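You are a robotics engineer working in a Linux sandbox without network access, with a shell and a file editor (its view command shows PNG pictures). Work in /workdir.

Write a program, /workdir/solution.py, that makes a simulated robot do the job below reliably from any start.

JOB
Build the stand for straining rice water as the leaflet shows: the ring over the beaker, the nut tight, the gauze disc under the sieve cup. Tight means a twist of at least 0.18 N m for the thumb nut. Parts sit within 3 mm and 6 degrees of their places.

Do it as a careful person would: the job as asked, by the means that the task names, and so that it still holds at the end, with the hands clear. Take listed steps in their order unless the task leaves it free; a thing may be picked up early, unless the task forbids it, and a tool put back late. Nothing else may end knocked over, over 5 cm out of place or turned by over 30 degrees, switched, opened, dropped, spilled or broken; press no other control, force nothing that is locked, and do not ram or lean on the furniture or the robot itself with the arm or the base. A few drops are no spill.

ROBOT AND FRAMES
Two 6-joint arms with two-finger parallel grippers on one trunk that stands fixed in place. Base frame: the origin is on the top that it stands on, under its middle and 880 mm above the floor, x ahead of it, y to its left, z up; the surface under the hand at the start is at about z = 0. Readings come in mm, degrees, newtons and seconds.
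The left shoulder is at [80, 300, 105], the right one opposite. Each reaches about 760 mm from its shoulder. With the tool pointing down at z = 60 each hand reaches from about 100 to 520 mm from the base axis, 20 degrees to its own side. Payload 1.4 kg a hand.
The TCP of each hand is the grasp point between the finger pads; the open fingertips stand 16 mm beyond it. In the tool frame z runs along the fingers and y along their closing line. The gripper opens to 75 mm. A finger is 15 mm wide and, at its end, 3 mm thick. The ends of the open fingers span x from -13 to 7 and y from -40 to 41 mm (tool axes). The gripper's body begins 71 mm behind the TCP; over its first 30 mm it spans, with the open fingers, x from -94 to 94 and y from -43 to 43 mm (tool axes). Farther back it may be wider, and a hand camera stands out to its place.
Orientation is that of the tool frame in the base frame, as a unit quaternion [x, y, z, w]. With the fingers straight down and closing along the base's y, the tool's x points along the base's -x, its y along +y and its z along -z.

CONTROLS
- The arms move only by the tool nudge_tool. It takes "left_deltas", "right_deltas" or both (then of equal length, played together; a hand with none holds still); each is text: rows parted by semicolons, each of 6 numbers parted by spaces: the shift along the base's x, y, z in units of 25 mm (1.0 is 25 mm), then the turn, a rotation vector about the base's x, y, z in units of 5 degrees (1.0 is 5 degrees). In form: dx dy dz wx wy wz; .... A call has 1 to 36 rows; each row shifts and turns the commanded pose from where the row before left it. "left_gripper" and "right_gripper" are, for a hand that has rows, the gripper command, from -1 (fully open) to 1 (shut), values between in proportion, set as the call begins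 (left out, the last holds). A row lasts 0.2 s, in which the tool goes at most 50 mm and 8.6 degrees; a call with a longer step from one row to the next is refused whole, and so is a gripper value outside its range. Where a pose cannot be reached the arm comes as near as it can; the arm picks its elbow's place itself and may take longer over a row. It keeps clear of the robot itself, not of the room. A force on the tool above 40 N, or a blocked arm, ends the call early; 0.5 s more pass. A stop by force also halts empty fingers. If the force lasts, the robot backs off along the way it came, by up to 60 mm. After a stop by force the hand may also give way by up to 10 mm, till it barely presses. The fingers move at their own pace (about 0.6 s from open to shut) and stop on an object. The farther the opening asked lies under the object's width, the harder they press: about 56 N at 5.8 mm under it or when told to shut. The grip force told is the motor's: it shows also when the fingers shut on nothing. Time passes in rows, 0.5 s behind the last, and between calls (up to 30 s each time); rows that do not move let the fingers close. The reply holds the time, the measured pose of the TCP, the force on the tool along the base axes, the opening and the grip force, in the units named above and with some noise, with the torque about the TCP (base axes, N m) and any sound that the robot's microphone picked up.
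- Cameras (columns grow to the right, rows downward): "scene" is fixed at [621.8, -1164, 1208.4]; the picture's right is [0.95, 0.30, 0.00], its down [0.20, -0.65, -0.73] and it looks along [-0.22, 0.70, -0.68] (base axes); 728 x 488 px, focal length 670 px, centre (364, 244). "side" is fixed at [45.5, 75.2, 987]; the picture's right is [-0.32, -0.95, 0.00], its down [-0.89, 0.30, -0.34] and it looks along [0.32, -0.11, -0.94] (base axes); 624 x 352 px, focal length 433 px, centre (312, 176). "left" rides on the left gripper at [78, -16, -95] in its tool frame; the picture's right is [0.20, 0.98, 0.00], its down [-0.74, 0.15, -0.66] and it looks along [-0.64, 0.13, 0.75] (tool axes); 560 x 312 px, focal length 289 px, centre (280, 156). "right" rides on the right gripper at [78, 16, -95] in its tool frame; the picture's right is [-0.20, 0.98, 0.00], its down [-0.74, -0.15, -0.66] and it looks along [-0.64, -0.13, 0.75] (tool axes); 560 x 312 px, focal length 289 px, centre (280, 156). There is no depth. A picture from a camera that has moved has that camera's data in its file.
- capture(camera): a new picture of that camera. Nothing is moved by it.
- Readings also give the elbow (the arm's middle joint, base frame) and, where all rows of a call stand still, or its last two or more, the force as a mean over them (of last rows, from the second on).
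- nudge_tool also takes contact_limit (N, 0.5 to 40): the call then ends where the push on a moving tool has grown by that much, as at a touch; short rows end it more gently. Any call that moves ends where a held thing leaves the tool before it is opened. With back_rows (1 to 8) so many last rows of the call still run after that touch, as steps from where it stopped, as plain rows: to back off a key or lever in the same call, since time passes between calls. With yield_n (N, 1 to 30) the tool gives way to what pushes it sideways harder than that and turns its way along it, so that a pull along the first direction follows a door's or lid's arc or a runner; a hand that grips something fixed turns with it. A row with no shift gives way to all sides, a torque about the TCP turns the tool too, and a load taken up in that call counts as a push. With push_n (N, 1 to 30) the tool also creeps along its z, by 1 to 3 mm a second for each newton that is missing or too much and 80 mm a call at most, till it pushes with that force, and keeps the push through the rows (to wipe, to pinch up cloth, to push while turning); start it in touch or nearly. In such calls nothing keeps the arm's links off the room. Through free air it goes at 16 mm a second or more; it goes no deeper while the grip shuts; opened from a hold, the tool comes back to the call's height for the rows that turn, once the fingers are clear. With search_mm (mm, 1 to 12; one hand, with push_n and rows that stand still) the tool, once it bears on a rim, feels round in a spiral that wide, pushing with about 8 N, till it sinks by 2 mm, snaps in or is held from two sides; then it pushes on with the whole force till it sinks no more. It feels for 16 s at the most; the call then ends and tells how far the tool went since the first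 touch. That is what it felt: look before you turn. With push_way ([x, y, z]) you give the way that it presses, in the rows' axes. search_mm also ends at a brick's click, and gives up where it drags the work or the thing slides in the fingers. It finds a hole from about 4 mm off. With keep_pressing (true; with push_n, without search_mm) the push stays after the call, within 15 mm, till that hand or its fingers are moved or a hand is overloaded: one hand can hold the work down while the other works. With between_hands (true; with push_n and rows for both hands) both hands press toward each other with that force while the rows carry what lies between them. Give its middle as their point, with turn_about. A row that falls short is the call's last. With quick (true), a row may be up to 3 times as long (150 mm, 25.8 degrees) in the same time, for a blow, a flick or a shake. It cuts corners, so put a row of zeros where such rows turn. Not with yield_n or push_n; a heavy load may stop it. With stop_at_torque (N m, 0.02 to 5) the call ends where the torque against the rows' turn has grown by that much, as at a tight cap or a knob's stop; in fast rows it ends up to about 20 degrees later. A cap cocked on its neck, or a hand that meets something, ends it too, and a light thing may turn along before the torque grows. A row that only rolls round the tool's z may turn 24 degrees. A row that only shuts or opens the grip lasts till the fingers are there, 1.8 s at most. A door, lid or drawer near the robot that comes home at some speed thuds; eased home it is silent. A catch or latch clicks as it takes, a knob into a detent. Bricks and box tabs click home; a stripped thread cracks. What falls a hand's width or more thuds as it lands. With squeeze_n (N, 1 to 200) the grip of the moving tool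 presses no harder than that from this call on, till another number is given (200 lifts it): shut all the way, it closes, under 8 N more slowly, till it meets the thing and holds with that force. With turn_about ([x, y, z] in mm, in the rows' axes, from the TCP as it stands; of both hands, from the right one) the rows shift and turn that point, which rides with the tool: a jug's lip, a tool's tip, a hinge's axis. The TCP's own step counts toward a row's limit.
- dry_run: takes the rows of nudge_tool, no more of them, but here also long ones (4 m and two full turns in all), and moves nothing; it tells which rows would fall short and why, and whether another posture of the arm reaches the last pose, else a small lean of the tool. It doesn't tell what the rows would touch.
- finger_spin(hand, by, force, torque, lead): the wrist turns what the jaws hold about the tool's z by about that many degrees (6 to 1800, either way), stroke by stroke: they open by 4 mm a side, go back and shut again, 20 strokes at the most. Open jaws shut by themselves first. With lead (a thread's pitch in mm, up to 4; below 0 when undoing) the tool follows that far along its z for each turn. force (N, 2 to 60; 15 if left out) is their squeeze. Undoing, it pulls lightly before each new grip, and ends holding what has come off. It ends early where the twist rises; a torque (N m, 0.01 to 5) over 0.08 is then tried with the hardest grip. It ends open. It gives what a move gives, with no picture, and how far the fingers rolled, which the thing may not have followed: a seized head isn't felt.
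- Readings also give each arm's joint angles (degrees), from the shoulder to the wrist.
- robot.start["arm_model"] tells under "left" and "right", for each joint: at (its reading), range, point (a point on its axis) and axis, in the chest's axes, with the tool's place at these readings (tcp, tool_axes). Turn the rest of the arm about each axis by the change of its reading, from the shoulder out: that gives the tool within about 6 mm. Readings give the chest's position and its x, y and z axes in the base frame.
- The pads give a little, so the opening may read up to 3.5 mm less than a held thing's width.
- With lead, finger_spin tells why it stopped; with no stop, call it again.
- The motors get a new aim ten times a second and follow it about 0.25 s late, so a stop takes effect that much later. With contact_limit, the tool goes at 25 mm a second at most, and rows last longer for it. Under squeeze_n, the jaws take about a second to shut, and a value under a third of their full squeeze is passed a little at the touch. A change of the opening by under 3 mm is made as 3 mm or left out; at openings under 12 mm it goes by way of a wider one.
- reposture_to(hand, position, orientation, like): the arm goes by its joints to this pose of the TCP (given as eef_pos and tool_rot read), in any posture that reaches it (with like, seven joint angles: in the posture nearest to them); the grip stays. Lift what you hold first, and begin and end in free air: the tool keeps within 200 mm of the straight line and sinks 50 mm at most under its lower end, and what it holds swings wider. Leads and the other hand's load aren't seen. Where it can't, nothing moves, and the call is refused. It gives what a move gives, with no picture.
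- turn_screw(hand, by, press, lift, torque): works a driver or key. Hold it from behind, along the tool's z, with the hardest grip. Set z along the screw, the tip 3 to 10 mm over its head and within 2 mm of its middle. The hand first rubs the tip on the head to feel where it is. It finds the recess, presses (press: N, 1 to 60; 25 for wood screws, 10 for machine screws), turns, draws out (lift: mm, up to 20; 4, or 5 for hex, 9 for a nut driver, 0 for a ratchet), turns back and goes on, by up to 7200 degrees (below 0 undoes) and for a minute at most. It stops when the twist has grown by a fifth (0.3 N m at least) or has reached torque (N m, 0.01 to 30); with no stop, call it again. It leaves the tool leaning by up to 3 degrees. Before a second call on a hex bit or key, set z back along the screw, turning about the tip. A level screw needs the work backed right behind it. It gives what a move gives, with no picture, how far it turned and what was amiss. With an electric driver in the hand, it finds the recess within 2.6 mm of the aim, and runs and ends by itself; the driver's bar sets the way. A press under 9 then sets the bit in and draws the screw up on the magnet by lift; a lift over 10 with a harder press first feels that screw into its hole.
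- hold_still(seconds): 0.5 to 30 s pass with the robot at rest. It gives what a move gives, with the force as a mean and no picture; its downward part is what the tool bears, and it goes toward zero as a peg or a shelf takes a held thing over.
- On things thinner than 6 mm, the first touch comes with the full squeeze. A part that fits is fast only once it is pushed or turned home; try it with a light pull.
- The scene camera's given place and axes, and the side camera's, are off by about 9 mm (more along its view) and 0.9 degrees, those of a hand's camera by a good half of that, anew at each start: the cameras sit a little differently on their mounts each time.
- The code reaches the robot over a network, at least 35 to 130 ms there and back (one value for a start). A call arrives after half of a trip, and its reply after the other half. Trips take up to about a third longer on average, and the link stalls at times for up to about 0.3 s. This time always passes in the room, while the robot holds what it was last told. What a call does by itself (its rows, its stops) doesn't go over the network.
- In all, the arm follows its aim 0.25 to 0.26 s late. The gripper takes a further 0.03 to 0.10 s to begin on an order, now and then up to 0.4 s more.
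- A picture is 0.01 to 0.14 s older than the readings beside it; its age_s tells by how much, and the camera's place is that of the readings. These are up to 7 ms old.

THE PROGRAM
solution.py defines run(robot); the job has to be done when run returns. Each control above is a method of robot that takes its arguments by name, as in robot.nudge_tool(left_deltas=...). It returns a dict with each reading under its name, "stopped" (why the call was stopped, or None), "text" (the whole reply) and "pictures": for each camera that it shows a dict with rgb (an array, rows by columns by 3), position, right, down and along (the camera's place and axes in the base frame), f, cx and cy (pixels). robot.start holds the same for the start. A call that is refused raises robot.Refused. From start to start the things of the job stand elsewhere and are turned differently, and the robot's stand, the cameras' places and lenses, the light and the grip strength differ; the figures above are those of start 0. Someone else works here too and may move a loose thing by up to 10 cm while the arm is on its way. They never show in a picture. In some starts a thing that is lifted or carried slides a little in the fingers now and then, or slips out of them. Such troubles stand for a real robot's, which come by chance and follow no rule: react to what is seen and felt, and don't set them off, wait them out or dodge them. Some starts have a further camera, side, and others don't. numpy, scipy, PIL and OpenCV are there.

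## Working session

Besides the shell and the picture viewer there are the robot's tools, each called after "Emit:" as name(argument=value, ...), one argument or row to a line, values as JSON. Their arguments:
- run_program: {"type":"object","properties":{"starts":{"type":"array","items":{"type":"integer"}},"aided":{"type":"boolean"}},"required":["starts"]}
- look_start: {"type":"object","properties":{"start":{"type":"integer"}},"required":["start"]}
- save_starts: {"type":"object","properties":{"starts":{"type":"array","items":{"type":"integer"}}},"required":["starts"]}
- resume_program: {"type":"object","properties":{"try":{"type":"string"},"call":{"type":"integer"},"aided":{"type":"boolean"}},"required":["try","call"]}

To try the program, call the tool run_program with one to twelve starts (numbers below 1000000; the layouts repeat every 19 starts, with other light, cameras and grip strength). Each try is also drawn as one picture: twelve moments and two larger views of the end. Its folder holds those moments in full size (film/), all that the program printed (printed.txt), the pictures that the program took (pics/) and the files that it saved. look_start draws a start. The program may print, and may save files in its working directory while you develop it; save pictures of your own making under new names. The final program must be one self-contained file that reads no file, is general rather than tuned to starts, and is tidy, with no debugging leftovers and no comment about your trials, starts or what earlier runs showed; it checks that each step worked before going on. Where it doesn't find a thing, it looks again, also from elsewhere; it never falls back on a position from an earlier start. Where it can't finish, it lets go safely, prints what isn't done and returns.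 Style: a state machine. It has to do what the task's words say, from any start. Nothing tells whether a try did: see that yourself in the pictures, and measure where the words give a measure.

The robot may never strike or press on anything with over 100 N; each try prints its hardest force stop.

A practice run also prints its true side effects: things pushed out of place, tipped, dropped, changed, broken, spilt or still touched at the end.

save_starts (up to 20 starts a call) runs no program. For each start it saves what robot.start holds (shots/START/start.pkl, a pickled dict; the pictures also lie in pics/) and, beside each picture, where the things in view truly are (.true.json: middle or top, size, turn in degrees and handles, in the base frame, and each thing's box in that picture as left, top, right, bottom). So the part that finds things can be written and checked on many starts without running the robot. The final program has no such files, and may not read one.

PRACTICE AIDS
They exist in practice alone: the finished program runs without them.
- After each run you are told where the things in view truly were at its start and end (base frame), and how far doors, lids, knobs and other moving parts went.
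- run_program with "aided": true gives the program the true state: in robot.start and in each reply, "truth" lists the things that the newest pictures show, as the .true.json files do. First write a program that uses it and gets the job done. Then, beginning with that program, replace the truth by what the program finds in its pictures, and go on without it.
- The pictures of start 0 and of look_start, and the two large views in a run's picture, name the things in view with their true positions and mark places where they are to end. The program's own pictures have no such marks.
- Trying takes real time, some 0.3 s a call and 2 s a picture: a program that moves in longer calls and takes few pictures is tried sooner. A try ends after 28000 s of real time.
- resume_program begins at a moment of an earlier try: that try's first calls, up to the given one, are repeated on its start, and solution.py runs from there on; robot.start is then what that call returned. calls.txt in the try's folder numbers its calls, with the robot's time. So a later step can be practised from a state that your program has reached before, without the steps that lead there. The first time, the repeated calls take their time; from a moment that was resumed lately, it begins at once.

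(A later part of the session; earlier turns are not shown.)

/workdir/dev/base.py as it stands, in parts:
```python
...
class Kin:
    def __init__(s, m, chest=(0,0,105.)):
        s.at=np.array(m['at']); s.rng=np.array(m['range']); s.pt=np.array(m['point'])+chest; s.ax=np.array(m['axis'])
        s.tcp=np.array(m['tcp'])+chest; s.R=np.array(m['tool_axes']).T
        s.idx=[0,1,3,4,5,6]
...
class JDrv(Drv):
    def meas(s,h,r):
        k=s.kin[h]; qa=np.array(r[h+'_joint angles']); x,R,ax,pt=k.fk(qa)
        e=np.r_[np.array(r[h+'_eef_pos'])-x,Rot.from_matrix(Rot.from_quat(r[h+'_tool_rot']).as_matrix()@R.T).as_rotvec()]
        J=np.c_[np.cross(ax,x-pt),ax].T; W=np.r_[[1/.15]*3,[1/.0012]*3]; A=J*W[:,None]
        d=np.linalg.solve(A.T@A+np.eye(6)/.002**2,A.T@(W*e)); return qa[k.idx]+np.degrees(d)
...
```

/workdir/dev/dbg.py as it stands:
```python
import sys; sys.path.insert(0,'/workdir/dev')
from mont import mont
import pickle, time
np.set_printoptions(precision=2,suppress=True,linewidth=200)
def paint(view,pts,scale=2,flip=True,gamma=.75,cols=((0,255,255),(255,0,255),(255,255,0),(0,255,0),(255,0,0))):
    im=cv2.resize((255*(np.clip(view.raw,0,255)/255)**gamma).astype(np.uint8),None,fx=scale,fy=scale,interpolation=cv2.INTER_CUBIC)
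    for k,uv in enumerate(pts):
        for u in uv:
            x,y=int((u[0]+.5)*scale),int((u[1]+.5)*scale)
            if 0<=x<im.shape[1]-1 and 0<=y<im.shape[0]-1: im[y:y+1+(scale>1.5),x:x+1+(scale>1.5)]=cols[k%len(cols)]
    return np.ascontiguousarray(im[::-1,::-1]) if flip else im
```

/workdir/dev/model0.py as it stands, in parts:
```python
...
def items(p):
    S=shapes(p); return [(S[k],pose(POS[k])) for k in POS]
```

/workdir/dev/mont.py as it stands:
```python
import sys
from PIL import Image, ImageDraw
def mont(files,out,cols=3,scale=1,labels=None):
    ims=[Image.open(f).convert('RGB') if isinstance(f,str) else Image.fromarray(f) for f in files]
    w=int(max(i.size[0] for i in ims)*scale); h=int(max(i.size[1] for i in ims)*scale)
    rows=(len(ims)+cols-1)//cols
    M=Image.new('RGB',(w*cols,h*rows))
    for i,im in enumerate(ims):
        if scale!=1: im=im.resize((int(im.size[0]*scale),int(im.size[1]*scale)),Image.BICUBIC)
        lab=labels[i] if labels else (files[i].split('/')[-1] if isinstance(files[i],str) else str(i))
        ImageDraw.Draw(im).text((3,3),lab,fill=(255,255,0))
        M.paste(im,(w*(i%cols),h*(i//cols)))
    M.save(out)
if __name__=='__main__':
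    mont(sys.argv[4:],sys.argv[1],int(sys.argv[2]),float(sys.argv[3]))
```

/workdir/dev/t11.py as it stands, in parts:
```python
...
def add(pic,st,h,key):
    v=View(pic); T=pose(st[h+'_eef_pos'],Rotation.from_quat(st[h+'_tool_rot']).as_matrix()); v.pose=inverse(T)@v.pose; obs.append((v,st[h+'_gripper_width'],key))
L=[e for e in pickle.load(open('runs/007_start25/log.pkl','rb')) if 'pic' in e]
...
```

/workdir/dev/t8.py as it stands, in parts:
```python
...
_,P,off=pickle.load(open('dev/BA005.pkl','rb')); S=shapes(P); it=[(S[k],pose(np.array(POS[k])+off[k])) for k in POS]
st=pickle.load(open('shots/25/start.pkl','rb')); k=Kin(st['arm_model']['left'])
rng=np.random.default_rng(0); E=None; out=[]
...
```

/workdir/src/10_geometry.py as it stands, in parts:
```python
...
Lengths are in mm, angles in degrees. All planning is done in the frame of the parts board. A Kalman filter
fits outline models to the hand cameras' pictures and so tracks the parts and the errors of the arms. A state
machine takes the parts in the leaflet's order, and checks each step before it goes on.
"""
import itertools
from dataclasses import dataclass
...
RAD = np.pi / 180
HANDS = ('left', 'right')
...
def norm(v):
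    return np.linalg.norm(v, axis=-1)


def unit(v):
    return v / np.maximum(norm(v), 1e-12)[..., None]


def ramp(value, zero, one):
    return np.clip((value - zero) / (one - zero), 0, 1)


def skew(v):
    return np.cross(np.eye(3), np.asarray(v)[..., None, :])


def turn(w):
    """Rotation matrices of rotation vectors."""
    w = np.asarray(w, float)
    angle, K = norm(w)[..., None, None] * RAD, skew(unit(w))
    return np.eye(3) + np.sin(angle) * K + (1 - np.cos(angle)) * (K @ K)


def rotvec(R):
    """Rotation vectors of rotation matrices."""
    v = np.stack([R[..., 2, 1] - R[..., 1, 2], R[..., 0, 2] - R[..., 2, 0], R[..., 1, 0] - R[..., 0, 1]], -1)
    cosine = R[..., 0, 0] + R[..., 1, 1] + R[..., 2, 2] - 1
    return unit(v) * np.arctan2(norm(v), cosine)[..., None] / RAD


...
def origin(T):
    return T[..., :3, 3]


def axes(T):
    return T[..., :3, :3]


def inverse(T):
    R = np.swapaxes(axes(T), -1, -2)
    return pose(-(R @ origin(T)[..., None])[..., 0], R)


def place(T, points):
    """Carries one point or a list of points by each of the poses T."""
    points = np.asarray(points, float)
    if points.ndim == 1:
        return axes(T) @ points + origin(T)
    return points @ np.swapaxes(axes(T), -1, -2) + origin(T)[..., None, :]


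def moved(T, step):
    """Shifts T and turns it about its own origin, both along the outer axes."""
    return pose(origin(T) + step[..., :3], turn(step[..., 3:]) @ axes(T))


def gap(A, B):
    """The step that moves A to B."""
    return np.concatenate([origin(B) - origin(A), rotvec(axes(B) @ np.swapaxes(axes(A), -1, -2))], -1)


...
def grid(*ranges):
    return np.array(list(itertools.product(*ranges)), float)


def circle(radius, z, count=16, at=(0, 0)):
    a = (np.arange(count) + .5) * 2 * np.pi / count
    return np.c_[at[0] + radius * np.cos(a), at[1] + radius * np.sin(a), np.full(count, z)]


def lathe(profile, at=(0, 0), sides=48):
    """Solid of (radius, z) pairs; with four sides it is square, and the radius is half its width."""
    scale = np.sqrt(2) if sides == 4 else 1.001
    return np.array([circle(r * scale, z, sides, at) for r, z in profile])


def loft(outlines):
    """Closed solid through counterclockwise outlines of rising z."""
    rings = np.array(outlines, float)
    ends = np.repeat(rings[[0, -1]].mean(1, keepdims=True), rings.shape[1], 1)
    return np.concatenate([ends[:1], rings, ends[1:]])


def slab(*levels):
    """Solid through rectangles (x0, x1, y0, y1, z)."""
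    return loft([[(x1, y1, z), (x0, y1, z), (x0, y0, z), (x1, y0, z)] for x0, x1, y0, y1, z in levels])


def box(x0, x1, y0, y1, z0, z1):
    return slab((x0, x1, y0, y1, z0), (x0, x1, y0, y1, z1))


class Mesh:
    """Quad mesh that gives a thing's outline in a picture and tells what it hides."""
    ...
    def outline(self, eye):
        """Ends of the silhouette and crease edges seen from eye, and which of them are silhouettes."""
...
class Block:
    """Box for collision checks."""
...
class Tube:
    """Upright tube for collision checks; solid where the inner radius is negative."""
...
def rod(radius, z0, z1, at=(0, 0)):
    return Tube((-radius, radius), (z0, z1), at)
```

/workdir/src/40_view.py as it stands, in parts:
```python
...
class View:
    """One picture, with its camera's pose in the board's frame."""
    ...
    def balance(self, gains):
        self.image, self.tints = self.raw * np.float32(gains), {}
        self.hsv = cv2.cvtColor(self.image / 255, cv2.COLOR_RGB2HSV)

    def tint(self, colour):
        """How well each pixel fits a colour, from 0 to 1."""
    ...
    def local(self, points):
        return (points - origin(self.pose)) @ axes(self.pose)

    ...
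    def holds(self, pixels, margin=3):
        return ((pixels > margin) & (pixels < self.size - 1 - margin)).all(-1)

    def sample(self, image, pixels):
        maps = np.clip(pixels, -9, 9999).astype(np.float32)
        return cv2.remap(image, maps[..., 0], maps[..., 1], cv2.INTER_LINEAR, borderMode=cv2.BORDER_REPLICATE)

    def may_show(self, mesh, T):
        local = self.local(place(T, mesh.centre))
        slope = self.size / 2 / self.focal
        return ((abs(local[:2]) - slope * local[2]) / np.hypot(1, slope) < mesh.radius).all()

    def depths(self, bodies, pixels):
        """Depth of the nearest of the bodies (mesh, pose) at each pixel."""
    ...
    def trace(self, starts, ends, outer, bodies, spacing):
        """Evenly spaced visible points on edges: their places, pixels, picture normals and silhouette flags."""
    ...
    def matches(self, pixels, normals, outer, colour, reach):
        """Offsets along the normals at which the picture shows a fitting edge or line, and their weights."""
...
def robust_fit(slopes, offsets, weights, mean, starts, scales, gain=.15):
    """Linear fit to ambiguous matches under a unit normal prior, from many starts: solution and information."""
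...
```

```bash
cd /workdir && cat > src/20_things.py <<'EOF'


# ------------------------------------------------------------------------------------------------------ things

BOARD_HALF, BOARD_TOP = (150, 210), 12
UPRIGHT, ON_SIDE, INVERTED = turn([0, 0, 0]), turn([0, 90, 0]), turn([0, 180, 0])
BEARINGS = np.arange(0, 360, 15)


@dataclass
class Grip:
    """A family of ways to hold a part, in the part's frame."""
    point: tuple            # between the pads; turns with the bearing about the axis
    bite: float             # how far the fingertips reach beyond that point
    width: float
    opening: float
    bearings: object
    pitches: object
    axis: tuple = (0, 0, 0)
    cost: float = 0


@dataclass
class Thing:
    mesh: Mesh
    colour: str
    bulk: list              # solids for collision checks
    home: object = None     # where the board holds it
    lines: object = None    # printed lines (starts, ends) by which a clear thing is seen


@dataclass
class Part(Thing):
    base: str = ''          # the thing that it is put on
    seat: tuple = ()        # its place on that thing
    symmetry: float = 0     # the least turn that leaves it alike; 0 for a round part
    entry: float = 0        # height over its place at which it meets its guide
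    clear: float = 0        # height over its place from which it can come in sideways
    draw: float = 25        # how far it is lifted straight from where it lies
    slack: float = 1        # sideways error that its guide takes up with ease
    push: float = 5         # N
    squeeze: float = 30     # N
    grips: tuple = ()
    rests: tuple = ()       # (axes, height of its origin) of the ways it can lie on a flat top


def hoops(*rings):
    starts = [circle(radius, z, 48) for radius, z in rings]
    return np.vstack(starts), np.vstack([np.roll(ring, -1, 0) for ring in starts])


FIXTURES = {
    'board': Thing(Mesh(box(-150, 150, -210, 210, 0, 12)), 'slate', [Block((-150, -210, 0), (150, 210, 12))], pose()),
    'foot': Thing(
        Mesh(slab((-45, 45, -75, 75, 0), (-45, 45, -75, 75, 12.6), (-43.6, 43.6, -73.6, 73.6, 14)),
             lathe([(19, 14), (18, 14), (18, 56), (13.4, 56), (11.4, 53), (11.4, 14)], (0, 46), 4),
             lathe([(34, 14), (33, 14), (33, 22), (28.75, 22), (26.75, 19), (26.75, 14), (26, 14)], (0, -28))),
        'crimson', [Block((-45, -75, 0), (45, 75, 14)), Block((-18, 28, 0), (18, 64, 56)), rod(33, 0, 22, (0, -28))],
        pose((20, 0, 12))),
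    'holder': Thing(Mesh(lathe([(20, 0), (20, 22), (12, 22), (12, 0)], sides=4)), 'wood',
                    [Block((-20, -20, 0), (20, 20, 22))], pose((118, 40, 12))),
    'tripod': Thing(Mesh(lathe([(31, 47), (39, 47), (39, 58), (31, 58), (31, 47)])), 'wood',
                    [rod(40, 0, 58)], pose((105, 155, 12))),
}

# Room kept free for what stands round the board: the top itself, low things left and right, a shelf, the leaflet.
SURROUNDINGS = [
    (Block((-999, -999, -99), (999, 999, 0)), pose()),
    (Block((-230, -520, 0), (200, -300, 95)), pose()),
    (Block((-50, -520, 0), (200, -226, 95)), pose()),
    (Block((-190, 208, 0), (0, 440, 24)), pose()),
    (Block((-150, 390, 215), (300, 700, 700)), pose()),
    (Block((0, -500, 0), (200, 500, 320)), pose((176, 0, 0), turn(28 * Y))),
]

PARTS = {
    'post': Part(
        Mesh(lathe([(0, 0), (11, 0), (11, 127), (6.75, 127), (6.75, 144), (5.5, 146), (0, 146)], sides=4),
             lathe([(2.8, 146), (2.8, 158), (0, 158)], sides=16)),
        'brown', [Block((-11, -11, 0), (11, 11, 127)), rod(8, 127, 146), rod(3, 146, 158)], pose((118, 40, 12)),
        base='foot', seat=(0, 46, 14), symmetry=90, entry=42, clear=62, draw=40, slack=1, push=8, squeeze=45,
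        grips=(Grip((0, 0, 100), 16, 22, 56, range(0, 360, 90), range(25, 70, 5)),),
        rests=((UPRIGHT, 0), (ON_SIDE, 11))),
    'beaker': Part(
        Mesh(lathe([(0, 0), (25.7, 0), (28.5, 85), (27.3, 85), (24.5, 3), (0, 3)])), 'line', [rod(28.5, 0, 85)],
        lines=hoops((26.25, 16.25), (26.75, 32.25), (27.25, 48.25), (27.75, 64.25)),
        base='foot', seat=(0, -28, 14), entry=8, clear=28, draw=30, slack=1.2, push=3, squeeze=15,
        grips=(Grip((0, 0, 62), 13, 55, 75, BEARINGS, range(25, 80, 5)),),
        rests=((UPRIGHT, 0), (turn([0, 88.1, 0]), 25.7))),
    'ring': Part(
        Mesh(lathe([(7, 0), (14, 0), (14, 20), (7, 20), (7, 0)], sides=4), box(-9, 9, -37.5, -13.5, 0, 10),
             lathe([(30.7, 0), (39, 0), (39, 10), (32.7, 10), (30.7, 8), (30.7, 0)], (0, -74))),
        'pale', [Block((-14, -14, 0), (14, 14, 20)), Block((-9, -40, 0), (9, 0, 10)),
                 Tube((30.7, 39), (0, 10), (0, -74))], pose((-100, 49.5, 20)),
        base='post', seat=(0, 0, 127), symmetry=360, entry=19, clear=44, draw=30, slack=.6, push=6, squeeze=50,
        grips=(Grip((0, 0, 17.5), 4, 28, 48, (0, 180), range(20, 60, 5)),
               Grip((0, 0, 11), 8, 28, 50, (90, 270), range(20, 60, 5))),
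        rests=((UPRIGHT, 0),)),
    'nut': Part(
        Mesh(lathe([(3, 0), (13, 0), (14, 1), (14, 15), (13, 16), (3, 16), (3, 0)])), 'gold', [rod(14, 0, 16)],
        base='post', seat=(0, 0, 147), entry=11, clear=26, slack=.5, push=3, squeeze=30,
        grips=(Grip((0, 0, 10), 6, 28, 52, BEARINGS, range(20, 70, 5)),),
        rests=((UPRIGHT, 0), (ON_SIDE, 14))),
    'cone': Part(
        Mesh(lathe([(0, 0), (5, 0), (6, 18), (30, 48), (30, 56), (38.8, 56), (38.8, 92), (37, 92), (37, 58.5),
                    (31, 58.5), (29, 50), (0, 20)])),
        'green', [Tube((37, 38.8), (56, 92)), rod(38.8, 56, 58.5), rod(30, 36, 56), rod(14, 0, 36)],
        pose((105, 155, 14)),
        base='ring', seat=(0, -74, -46), entry=8, clear=66, draw=70, slack=1.2, push=3, squeeze=25,
        grips=tuple(Grip((0, side * 37.7, 84), 9, 2, 26, BEARINGS, range(25, 65, 5)) for side in (1, -1)),
        rests=((INVERTED, 92),)),
    'disc': Part(
        Mesh(lathe([(0, 0), (34.4, 0), (34.4, 4.7), (28.8, 4.7), (28.8, 1), (6, 1), (6, 18), (0, 18)])),
        'pale', [rod(34.4, 0, 4.5), rod(6, 0, 18)],
        base='cone', seat=(0, 0, 58.5), entry=33.5, clear=48, slack=1.2, push=1.5, squeeze=25,
        grips=(Grip((0, 0, 13.5), 5, 12, 30, BEARINGS, range(15, 45, 5)),),
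        rests=((UPRIGHT, 0),)),
    'cup': Part(
        Mesh(lathe([(0, 0), (33, 0), (36, 4), (36, 12), (41.3, 12), (41.3, 34), (38.8, 34), (38.8, 14.25),
                    (31.5, 14.25), (31.5, 2), (0, 2)]),
             loft([[(85.5, 5.4, z), (76, 10.5, z), (40, 10.5, z), (40, -10.5, z), (76, -10.5, z), (85.5, -5.4, z)]
                   for z in (25.5, 30.8)])),
        'yellow', [Tube((38.8, 41.3), (12, 34)), rod(38, 0, 14.3), Block((40, -10.5, 25), (85.5, 10.5, 31))],
        base='cone', seat=(0, 0, 80), symmetry=360, entry=12, clear=28, slack=1, push=4, squeeze=35,
        grips=tuple(Grip((0, side * 39.9, 27), 8, 2.5, 26, BEARINGS, range(20, 65, 5)) for side in (1, -1)),
        rests=((UPRIGHT, 0),)),
    'lid': Part(
        Mesh(lathe([(0, 0), (35, 0), (38, 3), (38, 7), (43, 7), (43, 10.7), (7.9, 12.7), (7.9, 31), (0, 31)])),
        'brown', [rod(43, 0, 12.7), rod(7.9, 0, 31)],
        base='cup', seat=(0, 0, 27), entry=7, clear=22, slack=1, push=4, squeeze=30,
        grips=(Grip((0, 0, 24), 8, 16, 40, BEARINGS, range(20, 65, 5)),),
        rests=((UPRIGHT, 0),)),
}
THINGS = {**FIXTURES, **PARTS}
HEADINGS = {'post': 0, 'ring': 0, 'cup': -90}


def over_board(points, margin=0):
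    return (abs(points[..., :2]) < np.add(BOARD_HALF, margin)).all(-1)


# ----------------------------------------------------------------------------------------------------- gripper

FINGERTIP = 16
# sections of a finger: z, least and greatest x, inner and outer y from the pad
FINGER = np.array([(-63, -83, 7, 4.3, 24.3), (-53, -67, 7.2, 3.6, 22.6), (-12.7, -27, 7, 0, 6.4),
                   (FINGERTIP, -5, 4.7, 0, 3.2)])
ROLL_AXIS = -43.5
PALM = Mesh(box(-92, 4, -44, 44, -86, -64), lathe([(0, -190), (30, -190), (30, -86), (0, -86)], (ROLL_AXIS, 0), 12))
# spheres (x, y, z, radius) round the gripper's body and the camera with its bracket
PALM_BALLS = np.array([(x, y, -82, 24) for x in (-78, -44, -10) for y in (-30, 0, 30)]
                      + [(ROLL_AXIS, 0, z, 42) for z in (-115, -145, -175)]
                      + [(10, 0, -120, 28), (45, 0, -115, 30), (84, 0, -104, 40)], float)


def finger_mesh(opening):
    half = opening / 2
    return Mesh(slab(*[(x0, x1, half + y0, half + y1, z) for z, x0, x1, y0, y1 in FINGER]),
                slab(*[(x0, x1, -half - y1, -half - y0, z) for z, x0, x1, y0, y1 in FINGER]))


def finger_points(opening):
    points = []
    for z in (-63, -48, -34, -22, -12, -3, 4, 10, FINGERTIP):
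        x0, x1, y0, y1 = (np.interp(z, FINGER[:, 0], FINGER[:, i]) for i in range(1, 5))
        points += [(x, side * (opening / 2 + y), z) for side in (1, -1)
                   for x, y in ((x0, y0), (x1, y0), (x0, y1), (x1, y1), ((x0 + x1) / 2, y1))]
    return np.array(points)
EOF
cat > src/30_arm.py <<'EOF'


# -------------------------------------------------------------------------------------------------------- arms

FRICTION = np.array([.8, 1.4, 1.05, 1.35, 1.05, 1.1])     # how far a command leads a sliding joint, to begin with
STIFFNESS = np.array([80, 80, 80, 10, 10, 10]) * RAD      # N m a degree
PLAY, PLAY_WIDTH = np.array([.2, .03, .03, .05, .18, .1]), np.array([.22, 1, 1, 1, .7, .8])
WIDEST = 75


class Chain:
    """Kinematics of an arm in the base frame, for one posture or many."""

    def __init__(self, model, chest):
        self.live = [i for i, (low, high) in enumerate(model['range']) if high > low]
        self.zero = np.array(model['at'])[self.live]
        self.low, self.high = np.array(model['range'])[self.live].T
        self.points = place(chest, np.array(model['point'])[self.live])
        self.axes = unit(np.array(model['axis'])[self.live]) @ axes(chest).T
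        self.end = chest @ pose(model['tcp'], Rotation.from_matrix(np.transpose(model['tool_axes'])).as_matrix())

    def links(self, joints):
        R = turn(self.axes * (joints - self.zero)[..., None])
        links = pose(self.points - (R @ self.points[..., None])[..., 0], R)
        for i in range(1, 6):
            links[..., i, :, :] = links[..., i - 1, :, :] @ links[..., i, :, :]
        return links

    def tool(self, joints):
        return self.links(joints)[..., -1, :, :] @ self.end

    def jacobian(self, joints, point=None):
        """The tool's pose, and the shift of a point on it and its turn for one degree of each joint."""
        links = self.links(joints)
        tool = links[..., -1, :, :] @ self.end
        spins = (axes(links) @ self.axes[..., None])[..., 0]
        pivots = (axes(links) @ self.points[..., None])[..., 0] + origin(links)
        levers = (origin(tool) if point is None else point)[..., None, :] - pivots
        return tool, np.swapaxes(np.concatenate([np.cross(spins, levers) * RAD, spins], -1), -1, -2)

    def solve(self, goals, start=None):
        """Joint angles for tool poses, and by how many degrees they keep within the joints' limits."""
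        joints = np.broadcast_to(self.zero if start is None else start, goals.shape[:-2] + (6,)).copy()
        weights = np.array([1, 1, 1, 3, 3, 3.])
        for _ in range(30):
            tool, J = self.jacobian(joints)
            miss, J = gap(tool, goals) * weights, J * weights[:, None]
            if abs(miss).max() < .01:
                break
            Jt = np.swapaxes(J, -1, -2)
            step = np.linalg.solve(Jt @ J + .02 * np.eye(6), Jt @ miss[..., None])[..., 0]
            step *= 25 / np.maximum(abs(step).max(-1, keepdims=True), 25)
            joints = np.clip(joints + step, self.low - 30, self.high + 30)
        margin = np.minimum(joints - self.low, self.high - joints).min(-1)
        return joints, np.where(norm(miss) < .5, margin, -99)


class Arm:
    """The readings of an arm and what it was last told."""

    def __init__(self, hand, start):
        self.hand = hand
        chest = pose(start['chest position'], Rotation.from_matrix(np.transpose(start['chest axes'])).as_matrix())
        self.chain = Chain(start['arm_model'][hand], chest)
        self.read(start)
        self.command, self.opening = self.reading.copy(), self.width
        self.way = np.zeros(6)
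        self.leads = np.array([FRICTION, FRICTION])
        self.kicks = np.array([FRICTION, FRICTION]) * 1.5

    def read(self, reply):
        """Takes the joint angles from the reply, refined by its more exact tool pose."""
        hand = self.hand
        self.pose = pose(reply[hand + '_eef_pos'], Rotation.from_quat(reply[hand + '_tool_rot']).as_matrix())
        angles = np.array(reply[hand + '_joint angles'])[self.chain.live]
        tool, J = self.chain.jacobian(angles)
        weights = 1 / np.array([.15, .15, .15, .07, .07, .07])
        J, miss = J * weights[:, None], gap(tool, self.pose) * weights
        self.reading = angles + np.linalg.solve(J.T @ J + np.eye(6) / .11 ** 2, J.T @ miss)
        self.width = reply[hand + '_gripper_width']
        self.wrench = np.r_[reply[hand + '_force'], reply[hand + '_wrist_torque']]

    def preload(self):
        """The side of its backlash that each motor bears on, from -1 to 1."""
        return np.tanh((self.command - self.reading) / PLAY_WIDTH)

    def lead(self, way):
        return way * np.where(way > 0, self.leads[1], self.leads[0])

    def rows(self, commands):
        """The joint commands as rows for nudge_tool, each with the command that it ends on."""
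        rows, last = [], self.command
        for command in np.clip(commands, self.chain.low + .5, self.chain.high - .5):
            step = gap(*self.chain.tool(np.array([last, command])))
            count = int(max(norm(step[:3]) / 45, norm(step[3:]) / 7.8)) + 1
            joints = np.linspace(last, command, count + 1)
            tools = self.chain.tool(joints)
            for step, end in zip(gap(tools[:-1], tools[1:]) / [25, 25, 25, 5, 5, 5], joints[1:]):
                rows.append((' '.join(f'{value:.5f}' for value in step), end))
            last = command
        return rows


# ------------------------------------------------------------------------------------------------------ belief

class Belief:
    """Gaussian estimate of the robot's place, the arms' and cameras' errors and the parts' poses.

    Each variable has six numbers. A pose comes with its sensitivity: its twist for a change of the variables.
    The pose of a held part is kept relative to the tool.
    """
    SLACK = np.array([.15, .25, .3, .4, .25, .25])

    def __init__(self, arms, start):
        self.arms = arms
        names = ['base', *itertools.product(HANDS, ('offset', 'slack', 'play', 'mount')), *PARTS]
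        self.slots = {name: slice(6 * i, 6 * i + 6) for i, name in enumerate(names)}
        self.size = 6 * len(names)
        self.values, self.covariance, self.holders = {}, np.zeros((self.size, self.size)), {}
        self.seen_at = {hand: arm.reading for hand, arm in arms.items()}
        for hand, arm in arms.items():
            self.reset((hand, 'offset'), np.zeros(6), [1, 1, 1.5, 2.5, 2.5, 2.5])
            self.reset((hand, 'slack'), np.zeros(6), self.SLACK)
            self.reset((hand, 'play'), PLAY.copy(), [.1, .06, .08, .15, .12, .1])
            mount = inverse(arm.pose) @ View(start['pictures'][hand]).pose
            self.reset((hand, 'mount'), mount, [4, 4, 5, .5, .5, .5])

    def __contains__(self, name):
        return name in self.values or name in FIXTURES

    def reset(self, name, value, spread):
        slot = self.slots[name]
        self.values[name], self.covariance[slot], self.covariance[:, slot] = value, 0, 0
        self.widen(name, spread)

    def widen(self, name, spread):
        self.covariance[self.slots[name], self.slots[name]] += np.diag(np.square(spread))

    def forget(self, name):
        self.reset(name, None, np.zeros(6))
        del self.values[name]
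        self.holders.pop(name, None)

    def shift(self, step):
        for name, value in self.values.items():
            part = step[self.slots[name]]
            self.values[name] = moved(value, part) if value.ndim == 2 else value + part

    def save(self):
        return dict(self.values), self.covariance.copy()

    def restore(self, saved):
        self.values, self.covariance = dict(saved[0]), saved[1].copy()

    def drift(self, hand):
        """Lets the posture-bound share of an arm's error fade and renew as far as the arm has moved."""
        travel = abs(self.arms[hand].reading - self.seen_at[hand])
        self.seen_at[hand] = self.arms[hand].reading
        keep, slot = np.exp(-(travel + travel.max()) / 120), self.slots[hand, 'slack']
        self.values[hand, 'slack'] = self.values[hand, 'slack'] * keep
        self.covariance[slot] *= keep[:, None]
        self.covariance[:, slot] *= keep
        self.widen((hand, 'slack'), self.SLACK * np.sqrt(1 - keep ** 2) + .05 * ramp(travel, 0, .3))

    def bias(self, hand):
        return self.values[hand, 'offset'] + self.values[hand, 'slack']

    def joints(self, hand):
        arm = self.arms[hand]
        return arm.reading + self.bias(hand) - self.values[hand, 'play'] * arm.preload()

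    def link(self, name, parent=None):
        outer, sensitivity = parent or (np.eye(4), np.zeros((6, self.size)))
        T, own = outer @ self.values[name], np.zeros((6, self.size))
        R = axes(outer)
        own[:, self.slots[name]] = np.block([[R, skew(origin(T)) @ R * RAD], [np.zeros((3, 3)), R * RAD]])
        return T, sensitivity + own

    def tool(self, hand):
        arm, (base, sensitivity) = self.arms[hand], self.link('base')
        tool, J = arm.chain.jacobian(self.joints(hand), origin(inverse(base)))
        J = np.vstack([axes(base) @ J[:3], axes(base) @ J[3:] * RAD])
        for kind, factor in (('offset', 1), ('slack', 1), ('play', -arm.preload())):
            sensitivity[:, self.slots[hand, kind]] = J * factor
        return base @ tool, sensitivity

    def camera(self, hand):
        return self.link((hand, 'mount'), self.tool(hand))

    def body(self, name):
        if name in FIXTURES:
            return FIXTURES[name].home, np.zeros((6, self.size))
        if name in HANDS:
            return self.tool(name)
        return self.link(name, self.tool(self.holders[name]) if name in self.holders else None)

    def pose(self, name):
        return self.body(name)[0]

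    def attach(self, name, hand):
        self.reset(name, inverse(self.pose(hand)) @ self.pose(name), [1.5, 1, 1.5, 2, 2, 2])
        self.holders[name] = hand

    def detach(self, name):
        self.reset(name, self.pose(name), [1.5, 1.5, 1.5, 2, 2, 2])
        del self.holders[name]
EOF
cat > src/45_eyes.py <<'EOF'


class Eyes:
    """Takes pictures with the hand cameras and brings the belief into line with them."""

    def __init__(self, robot, arms, belief):
        self.robot, self.arms, self.belief = robot, arms, belief
        self.gains = {hand: np.ones(3) for hand in HANDS}
        self.views = {}

    def capture(self, hand):
        view = View(self.robot.capture(camera=hand)['pictures'][hand], self.gains[hand])
        self.belief.drift(hand)
        self.views[hand] = view
        return view

    def meshes(self):
        """All that hides other things, by name, with its pose."""
        found = {name: [(thing.mesh, self.belief.pose(name))] for name, thing in THINGS.items()
                 if name in self.belief and thing.lines is None}
        for hand, arm in self.arms.items():
            tool = self.belief.pose(hand)
            found[hand] = [(finger_mesh(round(arm.width)), tool), (PALM, tool)]
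        return found

    def measure(self, hands, names, spacing):
        """For each camera and body: outline points, and their sensitivity to the belief's variables."""
        meshes = self.meshes()
        bodies = sum(meshes.values(), [])
        traces = []
        for hand in hands:
            view = self.views[hand]
            view.pose, camera = self.belief.camera(hand)
            for name in names:
                T, body = self.belief.body(name)
                thing = THINGS.get(name) or Thing(meshes[name][0][0], 'dark', [])
                if not view.may_show(thing.mesh, T):
                    continue
                if thing.lines is None:
                    starts, ends, outer = thing.mesh.outline(place(inverse(T), origin(view.pose)))
                else:
                    starts, ends, outer = *thing.lines, np.zeros(len(thing.lines[0]), bool)
                span = thing.mesh.radius * view.focal / norm(place(T, thing.mesh.centre) - origin(view.pose))
                points, pixels, normals, outer = view.trace(place(T, starts), place(T, ends), outer, bodies,
                                                            spacing * np.clip(span / 50, .5, 1.5))
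                if len(points):
                    slopes = view.slopes(points, normals) @ (body - camera)
                    traces.append((view, (pixels, normals, outer, thing.colour), slopes))
        return traces

    def fit(self, hands, names, most=48):
        """Iterated Kalman update from the outlines of the named bodies; gives how well they match, from 0 to 1."""
        belief = self.belief
        spreads, directions = np.linalg.eigh(belief.covariance)
        root = directions * np.sqrt(np.maximum(spreads, 0))
        total, reach, rounds = np.zeros(belief.size), None, 2
        while rounds:
            traces = self.measure(hands, names, 4 if reach and reach < 10 else 7)
            if sum(len(slopes) for _, _, slopes in traces) < 8:
                return 0
            slopes = np.vstack([slopes for _, _, slopes in traces]) @ root
            reach = reach or int(np.clip(3.5 * np.percentile(norm(slopes), 90), 4, most))
            offsets, weights = map(np.vstack, zip(*[view.matches(*trace, reach) for view, trace, _ in traces]))
            strengths, basis = np.linalg.eigh(slopes.T @ slopes)
            basis = basis[:, strengths > min(.1, strengths[-1] / 2)]
            scales = np.maximum(reach * np.array([.27, .18, .13, .09, .06]), .8)
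            step, information = robust_fit(slopes @ basis, offsets, weights, -total @ basis,
                                           1 if reach <= 4 else min(reach ** 2 // 5 + 5, 300), scales)
            total += basis @ step
            belief.shift(root @ basis @ step)
            rounds -= reach <= 4
            reach = max(reach // 3, 4)
        shrink = root @ basis
        belief.covariance = belief.covariance - shrink @ (np.eye(len(step)) - np.linalg.inv(information)) @ shrink.T
        misses = offsets - (slopes @ basis @ step)[:, None]
        return (weights * np.exp(-.5 * misses ** 2)).max(1).mean()

    def agreement(self, hands, name):
        """Share of the visible surface of a part that shows its colour; None where too little of it is in view."""
        part, T = PARTS[name], self.belief.pose(name)
        points = place(T, part.mesh.samples if part.lines is None else part.lines[0])
        others = sum((bodies for other, bodies in self.meshes().items() if other != name), [])
        shares = []
        for hand in hands:
            view = self.views[hand]
            view.pose = self.belief.camera(hand)[0]
            pixels = view.pixels(points)
            visible = view.holds(pixels) & (view.depths(others, pixels) > view.local(points)[:, 2] - 1)
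            shares += list(view.sample(view.tint(part.colour), pixels[None])[0][visible])
        return np.mean(shares) if len(shares) > len(points) / 5 else None

    def set_balance(self, hand):
        """Takes out the camera's colour cast, by the colour of the board."""
        view = self.views[hand]
        view.pose = self.belief.camera(hand)[0]
        points = grid(range(-140, 141, 10), range(-200, 201, 10), [BOARD_TOP])
        pixels = view.pixels(points)
        free = view.holds(pixels) & (view.depths(sum(self.meshes().values(), []), pixels) > view.local(points)[:, 2] - 1)
        if free.sum() > 100:
            colours = view.sample(view.raw, pixels[None])[0][free] + 1
            self.gains[hand] = np.clip(BOARD_COLOUR / np.median(colours / colours[:, 1:2], 0), .8, 1.25)
            view.balance(self.gains[hand])
EOF
python3 - <<'EOF'
import re
p='/workdir/src/20_things.py'; s=open(p).read()
s=s.replace("BOARD_HALF, BOARD_TOP = (150, 210), 12","BOARD_HALF, BOARD_TOP, BOARD_COLOUR = (150, 210), 12, np.array([.87, 1, 1.11])")
s=s.replace("def finger_mesh(opening):","@functools.lru_cache(None)\ndef finger_mesh(opening):")
open(p,'w').write(s)
p='/workdir/src/10_geometry.py'; s=open(p).read()
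s=s.replace("import itertools","import functools\nimport itertools"); open(p,'w').write(s)
EOF
cat > dev/lib.py <<'EOF'
import glob
for _f in sorted(glob.glob('/workdir/src/*.py')): exec(compile(open(_f).read(),_f,'exec'))
exec(open('/workdir/dev/dbg.py').read())
EOF
cat > dev/t12.py <<'EOF'
exec(open('dev/lib.py').read())
log=pickle.load(open('runs/005_start25/log.pkl','rb')); st=pickle.load(open('shots/25/start.pkl','rb'))
arms={h:Arm(h,st) for h in HANDS}; B=Belief(arms,st)
class R:
    def capture(s,camera): return {'pictures':{camera:s.pic}}
r=R(); E=Eyes(r,arms,B); B.reset('base',pose((-385+10,5-10,0)),[15,15,2,.1,.1,3])
for n in ('post','ring','cone'): B.reset(n,PARTS[n].home,[1,1,.3,.5,.5,2])
for n,p in dict(cup=(393,-157,12),lid=(285,-157,12),disc=(386,133,12),nut=(524,-59,12),beaker=(260,138,12)).items(): B.reset(n,pose(np.array(p)-[385,-5,0]+[3,-3,0]),[5,5,.3,.3,.3,5])
ims=[];cnt={h:0 for h in HANDS}
for e in log:
    if 'pic' not in e:
        for h in HANDS: arms[h].read(e); arms[h].command=arms[h].chain.solve(pose(*e['cmd'][h]),arms[h].reading)[0]
        continue
    h=e['cam']; r.pic=e['pic']; t=time.time(); v=E.capture(h); f=E.fit([h],[h]) if cnt[h]<3 else 0; cnt[h]+=1
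    T0=B.pose(h); j0=B.joints(h); q=E.fit([h],list(FIXTURES)+['post','cone']); d=gap(T0,B.pose(h)); dj=B.joints(h)-j0
    if cnt[h]==1: E.set_balance(h); print(E.gains)
    s=' '.join('%s %.2f/%.2f'%(n,E.fit([h],[n]),E.agreement([h],n) or -1) for n in PARTS)
    print(len(ims),h[0],'%.2f %.2f'%(f,q),dj,'%.1f'%norm(d[:3]),s,'%.1fs'%(time.time()-t))
    ims.append(paint(v,[t[1][0] for t in E.measure([h],list(THINGS)+[h],3)],1.5))
for k,v in B.values.items(): print(k,v if v.ndim==1 else np.r_[origin(v),rotvec(axes(v))])
mont([ims[i] for i in (0,3,8,15,19,27)],'v/a.png',2)
EOF
python3 dev/t12.py
```

```text
{'left': array([0.96, 1.  , 1.03]), 'right': array([1., 1., 1.])}
0 l 0.54 0.51 [ 0.36 -0.25  0.29 -1.33  1.75 -1.53] 12.2 post 0.46/0.81 beaker 0.26/0.33 ring 0.57/0.78 nut 0.52/0.65 cone 0.00/-1.00 disc 0.53/0.81 cup 0.47/-1.00 lid 0.65/0.84 0.5s
1 l 0.47 0.50 [ 0.    0.16 -0.08  0.21 -0.04 -0.15] 1.7 post 0.48/0.99 beaker 0.39/0.46 ring 0.36/0.34 nut 0.52/0.48 cone 0.00/-1.00 disc 0.60/0.94 cup 0.62/0.97 lid 0.48/-1.00 0.2s
2 l 0.50 0.55 [-0.04  0.19 -0.13  0.44  0.2  -0.68] 1.2 post 0.00/-1.00 beaker 0.33/0.39 ring 0.47/0.43 nut 0.17/-1.00 cone 0.63/0.77 disc 0.43/0.49 cup 0.57/0.91 lid 0.00/-1.00 0.3s
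3 l 0.00 0.54 [ 0.03 -0.38  0.03 -0.14 -0.19  0.27] 2.6 post 0.50/0.84 beaker 0.15/0.16 ring 0.53/0.64 nut 0.40/-1.00 cone 0.53/0.78 disc 0.60/0.96 cup 0.55/1.00 lid 0.00/-1.00 0.2s
4 l 0.00 0.57 [-0.03 -0.1   0.11  0.06 -0.16 -0.01] 0.8 post 0.66/0.98 beaker 0.53/0.56 ring 0.28/0.17 nut 0.50/0.65 cone 0.64/0.79 disc 0.61/0.92 cup 0.57/-1.00 lid 0.64/0.84 0.2s
5 l 0.00 0.54 [ 0.02  0.    0.05  0.06 -0.14  0.09] 0.8 post 0.00/-1.00 beaker 0.00/-1.00 ring 0.00/-1.00 nut 0.53/0.72 cone 0.44/0.90 disc 0.76/-1.00 cup 0.00/-1.00 lid 0.00/-1.00 0.2s
6 l 0.00 0.55 [-0.03  0.09  0.01  0.24  0.09 -0.15] 1.8 post 0.00/-1.00 beaker 0.00/-1.00 ring 0.00/-1.00 nut 0.43/0.29 cone 0.56/0.74 disc 0.66/0.94 cup 0.00/-1.00 lid 0.00/-1.00 0.2s
7 l 0.00 0.53 [-0.07 -0.01 -0.14 -0.08 -0.23 -0.09] 1.4 post 0.60/0.81 beaker 0.00/-1.00 ring 0.54/0.60 nut 0.58/0.69 cone 0.58/0.84 disc 0.64/0.96 cup 0.59/0.95 lid 0.56/0.77 0.3s
8 l 0.00 0.44 [ 0.13  0.07 -0.02  0.07 -0.11  0.03] 2.0 post 0.42/0.71 beaker 0.00/-1.00 ring 0.00/-1.00 nut 0.53/0.71 cone 0.39/0.98 disc 0.00/-1.00 cup 0.63/1.00 lid 0.00/-1.00 0.2s
9 l 0.00 0.47 [-0.11  0.01  0.07 -0.12  0.05  0.03] 0.9 post 0.46/0.86 beaker 0.00/-1.00 ring 0.00/-1.00 nut 0.55/0.70 cone 0.38/0.92 disc 0.00/-1.00 cup 0.64/0.90 lid 0.00/-1.00 0.2s
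10 l 0.00 0.57 [ 0.13  0.03 -0.04  0.17  0.31  0.1 ] 0.8 post 0.69/0.83 beaker 0.00/-1.00 ring 0.63/0.84 nut 0.55/0.76 cone 0.59/0.93 disc 0.62/0.98 cup 0.67/0.90 lid 0.66/0.86 0.2s
11 l 0.00 0.55 [-0.05  0.13  0.04 -0.11  0.18 -0.03] 1.3 post 0.69/0.91 beaker 0.00/-1.00 ring 0.60/0.74 nut 0.51/0.67 cone 0.58/0.87 disc 0.52/0.86 cup 0.60/0.92 lid 0.63/0.88 0.3s
12 l 0.00 0.54 [-0.09 -0.13 -0.06  0.14 -0.05  0.05] 1.2 post 0.63/0.95 beaker 0.00/-1.00 ring 0.52/0.54 nut 0.42/0.51 cone 0.45/0.87 disc 0.75/-1.00 cup 0.65/0.93 lid 0.29/-1.00 0.3s
13 l 0.00 0.53 [ 0.19 -0.1   0.06  0.13 -0.01  0.09] 2.0 post 0.00/-1.00 beaker 0.28/0.25 ring 0.42/0.55 nut 0.40/-1.00 cone 0.50/0.79 disc 0.58/0.95 cup 0.56/0.92 lid 0.10/-1.00 0.2s
14 l 0.00 0.50 [-0.06  0.26  0.09 -0.11  0.25 -0.16] 2.1 post 0.00/-1.00 beaker 0.50/0.55 ring 0.47/0.42 nut 0.00/-1.00 cone 0.48/0.67 disc 0.32/0.26 cup 0.60/0.97 lid 0.59/0.82 0.2s
15 l 0.00 0.51 [-0.03  0.06 -0.06  0.31 -0.05 -0.08] 1.0 post 0.73/0.53 beaker 0.46/0.48 ring 0.48/0.35 nut 0.52/0.61 cone 0.00/-1.00 disc 0.51/0.84 cup 0.63/0.94 lid 0.62/0.93 0.2s
{'left': array([0.96, 1.  , 1.03]), 'right': array([0.96, 1.  , 1.07])}
16 r 0.51 0.39 [-1.06  0.43  0.16  0.19  1.67  2.35] 8.4 post 0.00/-1.00 beaker 0.00/-1.00 ring 0.41/0.61 nut 0.00/-1.00 cone 0.00/-1.00 disc 0.53/0.99 cup 0.66/0.76 lid 0.64/0.91 0.3s
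17 r 0.50 0.55 [ 0.04 -0.24  0.52  0.29 -0.11  0.21] 3.3 post 0.71/0.96 beaker 0.54/0.54 ring 0.39/0.41 nut 0.57/0.64 cone 0.00/-1.00 disc 0.58/0.90 cup 0.63/0.93 lid 0.72/0.94 0.3s
18 r 0.46 0.58 [ 0.09  0.03 -0.04 -0.28  0.1  -0.03] 1.2 post 0.00/-1.00 beaker 0.00/-1.00 ring 0.56/-1.00 nut 0.59/0.72 cone 0.00/-1.00 disc 0.00/-1.00 cup 0.61/0.73 lid 0.86/0.81 0.2s
19 r 0.00 0.56 [-0.   -0.01  0.11  0.12 -0.08  0.03] 1.1 post 0.60/0.99 beaker 0.57/0.62 ring 0.38/0.39 nut 0.57/0.68 cone 0.55/0.90 disc 0.00/-1.00 cup 0.62/0.85 lid 0.66/0.99 0.2s
20 r 0.00 0.59 [-0.03  0.2  -0.09  0.19  0.03 -0.11] 0.8 post 0.64/0.98 beaker 0.00/-1.00 ring 0.61/-1.00 nut 0.00/-1.00 cone 0.00/-1.00 disc 0.00/-1.00 cup 0.64/0.93 lid 0.64/0.98 0.2s
21 r 0.00 0.52 [-0.01 -0.02 -0.13 -0.19  0.28 -0.  ] 1.7 post 0.00/-1.00 beaker 0.00/-1.00 ring 0.47/0.55 nut 0.00/-1.00 cone 0.00/-1.00 disc 0.63/0.90 cup 0.65/0.80 lid 0.67/0.78 0.2s
22 r 0.00 0.60 [-0.1  -0.17  0.32 -0.15  0.1  -0.15] 1.3 post 0.73/-1.00 beaker 0.50/0.55 ring 0.41/0.43 nut 0.47/0.78 cone 0.00/-1.00 disc 0.63/0.91 cup 0.65/0.63 lid 0.76/1.00 0.3s
23 r 0.00 0.59 [0.12 0.02 0.03 0.05 0.05 0.02] 0.7 post 0.72/1.00 beaker 0.00/-1.00 ring 0.54/0.58 nut 0.36/-1.00 cone 0.72/-1.00 disc 0.57/0.89 cup 0.62/0.76 lid 0.00/-1.00 0.3s
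24 r 0.00 0.62 [ 0.06  0.1   0.15  0.18  0.01 -0.05] 2.1 post 0.72/0.83 beaker 0.00/-1.00 ring 0.49/0.55 nut 0.57/0.72 cone 0.00/-1.00 disc 0.64/0.92 cup 0.64/0.95 lid 0.68/0.96 0.3s
25 r 0.00 0.62 [ 0.05 -0.1  -0.05  0.23  0.1   0.07] 1.3 post 0.64/-1.00 beaker 0.00/-1.00 ring 0.00/-1.00 nut 0.57/0.80 cone 0.56/0.85 disc 0.00/-1.00 cup 0.53/-1.00 lid 0.00/-1.00 0.2s
26 r 0.00 0.60 [ 0.06  0.07  0.05  0.09  0.06 -0.02] 1.0 post 0.72/-1.00 beaker 0.00/-1.00 ring 0.00/-1.00 nut 0.54/0.76 cone 0.58/0.94 disc 0.00/-1.00 cup 0.51/-1.00 lid 0.00/-1.00 0.2s
27 r 0.00 0.65 [ 0.06  0.16  0.13 -0.16  0.06 -0.08] 1.8 post 0.61/0.94 beaker 0.00/-1.00 ring 0.00/-1.00 nut 0.54/0.78 cone 0.61/0.93 disc 0.00/-1.00 cup 0.00/-1.00 lid 0.00/-1.00 0.2s
28 r 0.00 0.60 [-0.07 -0.19 -0.07  0.   -0.08 -0.  ] 1.8 post 0.66/0.97 beaker 0.00/-1.00 ring 0.00/-1.00 nut 0.52/0.72 cone 0.56/-1.00 disc 0.60/0.96 cup 0.50/-1.00 lid 0.00/-1.00 0.2s
('left', 'offset') [ 1.34  0.05  0.33 -0.82  1.64 -1.4 ]
('left', 'slack') [ 0.07  0.17  0.1   0.14  0.19 -0.06]
('left', 'play') [ 0.21  0.03 -0.01  0.13  0.14  0.14]
('left', 'mount') [ 77.08 -20.88 -92.97 -34.45 -28.89  74.23]
('right', 'offset') [-0.6   0.06  0.6   1.36  1.59  3.65]
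('right', 'slack') [ 0.07  0.    0.07  0.07  0.11 -0.03]
('right', 'play') [0.17 0.08 0.02 0.14 0.19 0.1 ]
('right', 'mount') [ 75.01  15.76 -94.13 -29.75 -35.84  96.66]
base [-383.18    2.28    0.45    0.04   -0.12    1.05]
post [118.27  39.89  12.07  -0.12  -0.15   0.17]
ring [-100.3    50.06   19.83   -0.08   -0.09   -0.03]
cone [104.92 154.97  14.16  -0.07  -0.18  -0.3 ]
cup [   7.93 -152.54   12.01   -0.12   -0.03    0.28]
lid [-100.33 -152.26   12.15   -0.22    0.03   -0.04]
disc [  0.95 138.26  12.19  -0.06  -0.1    0.86]
nut [139.5  -54.25  12.32   0.02   0.     0.19]
beaker [-125.07  143.33   12.41   -0.06   -0.18    0.23]
```

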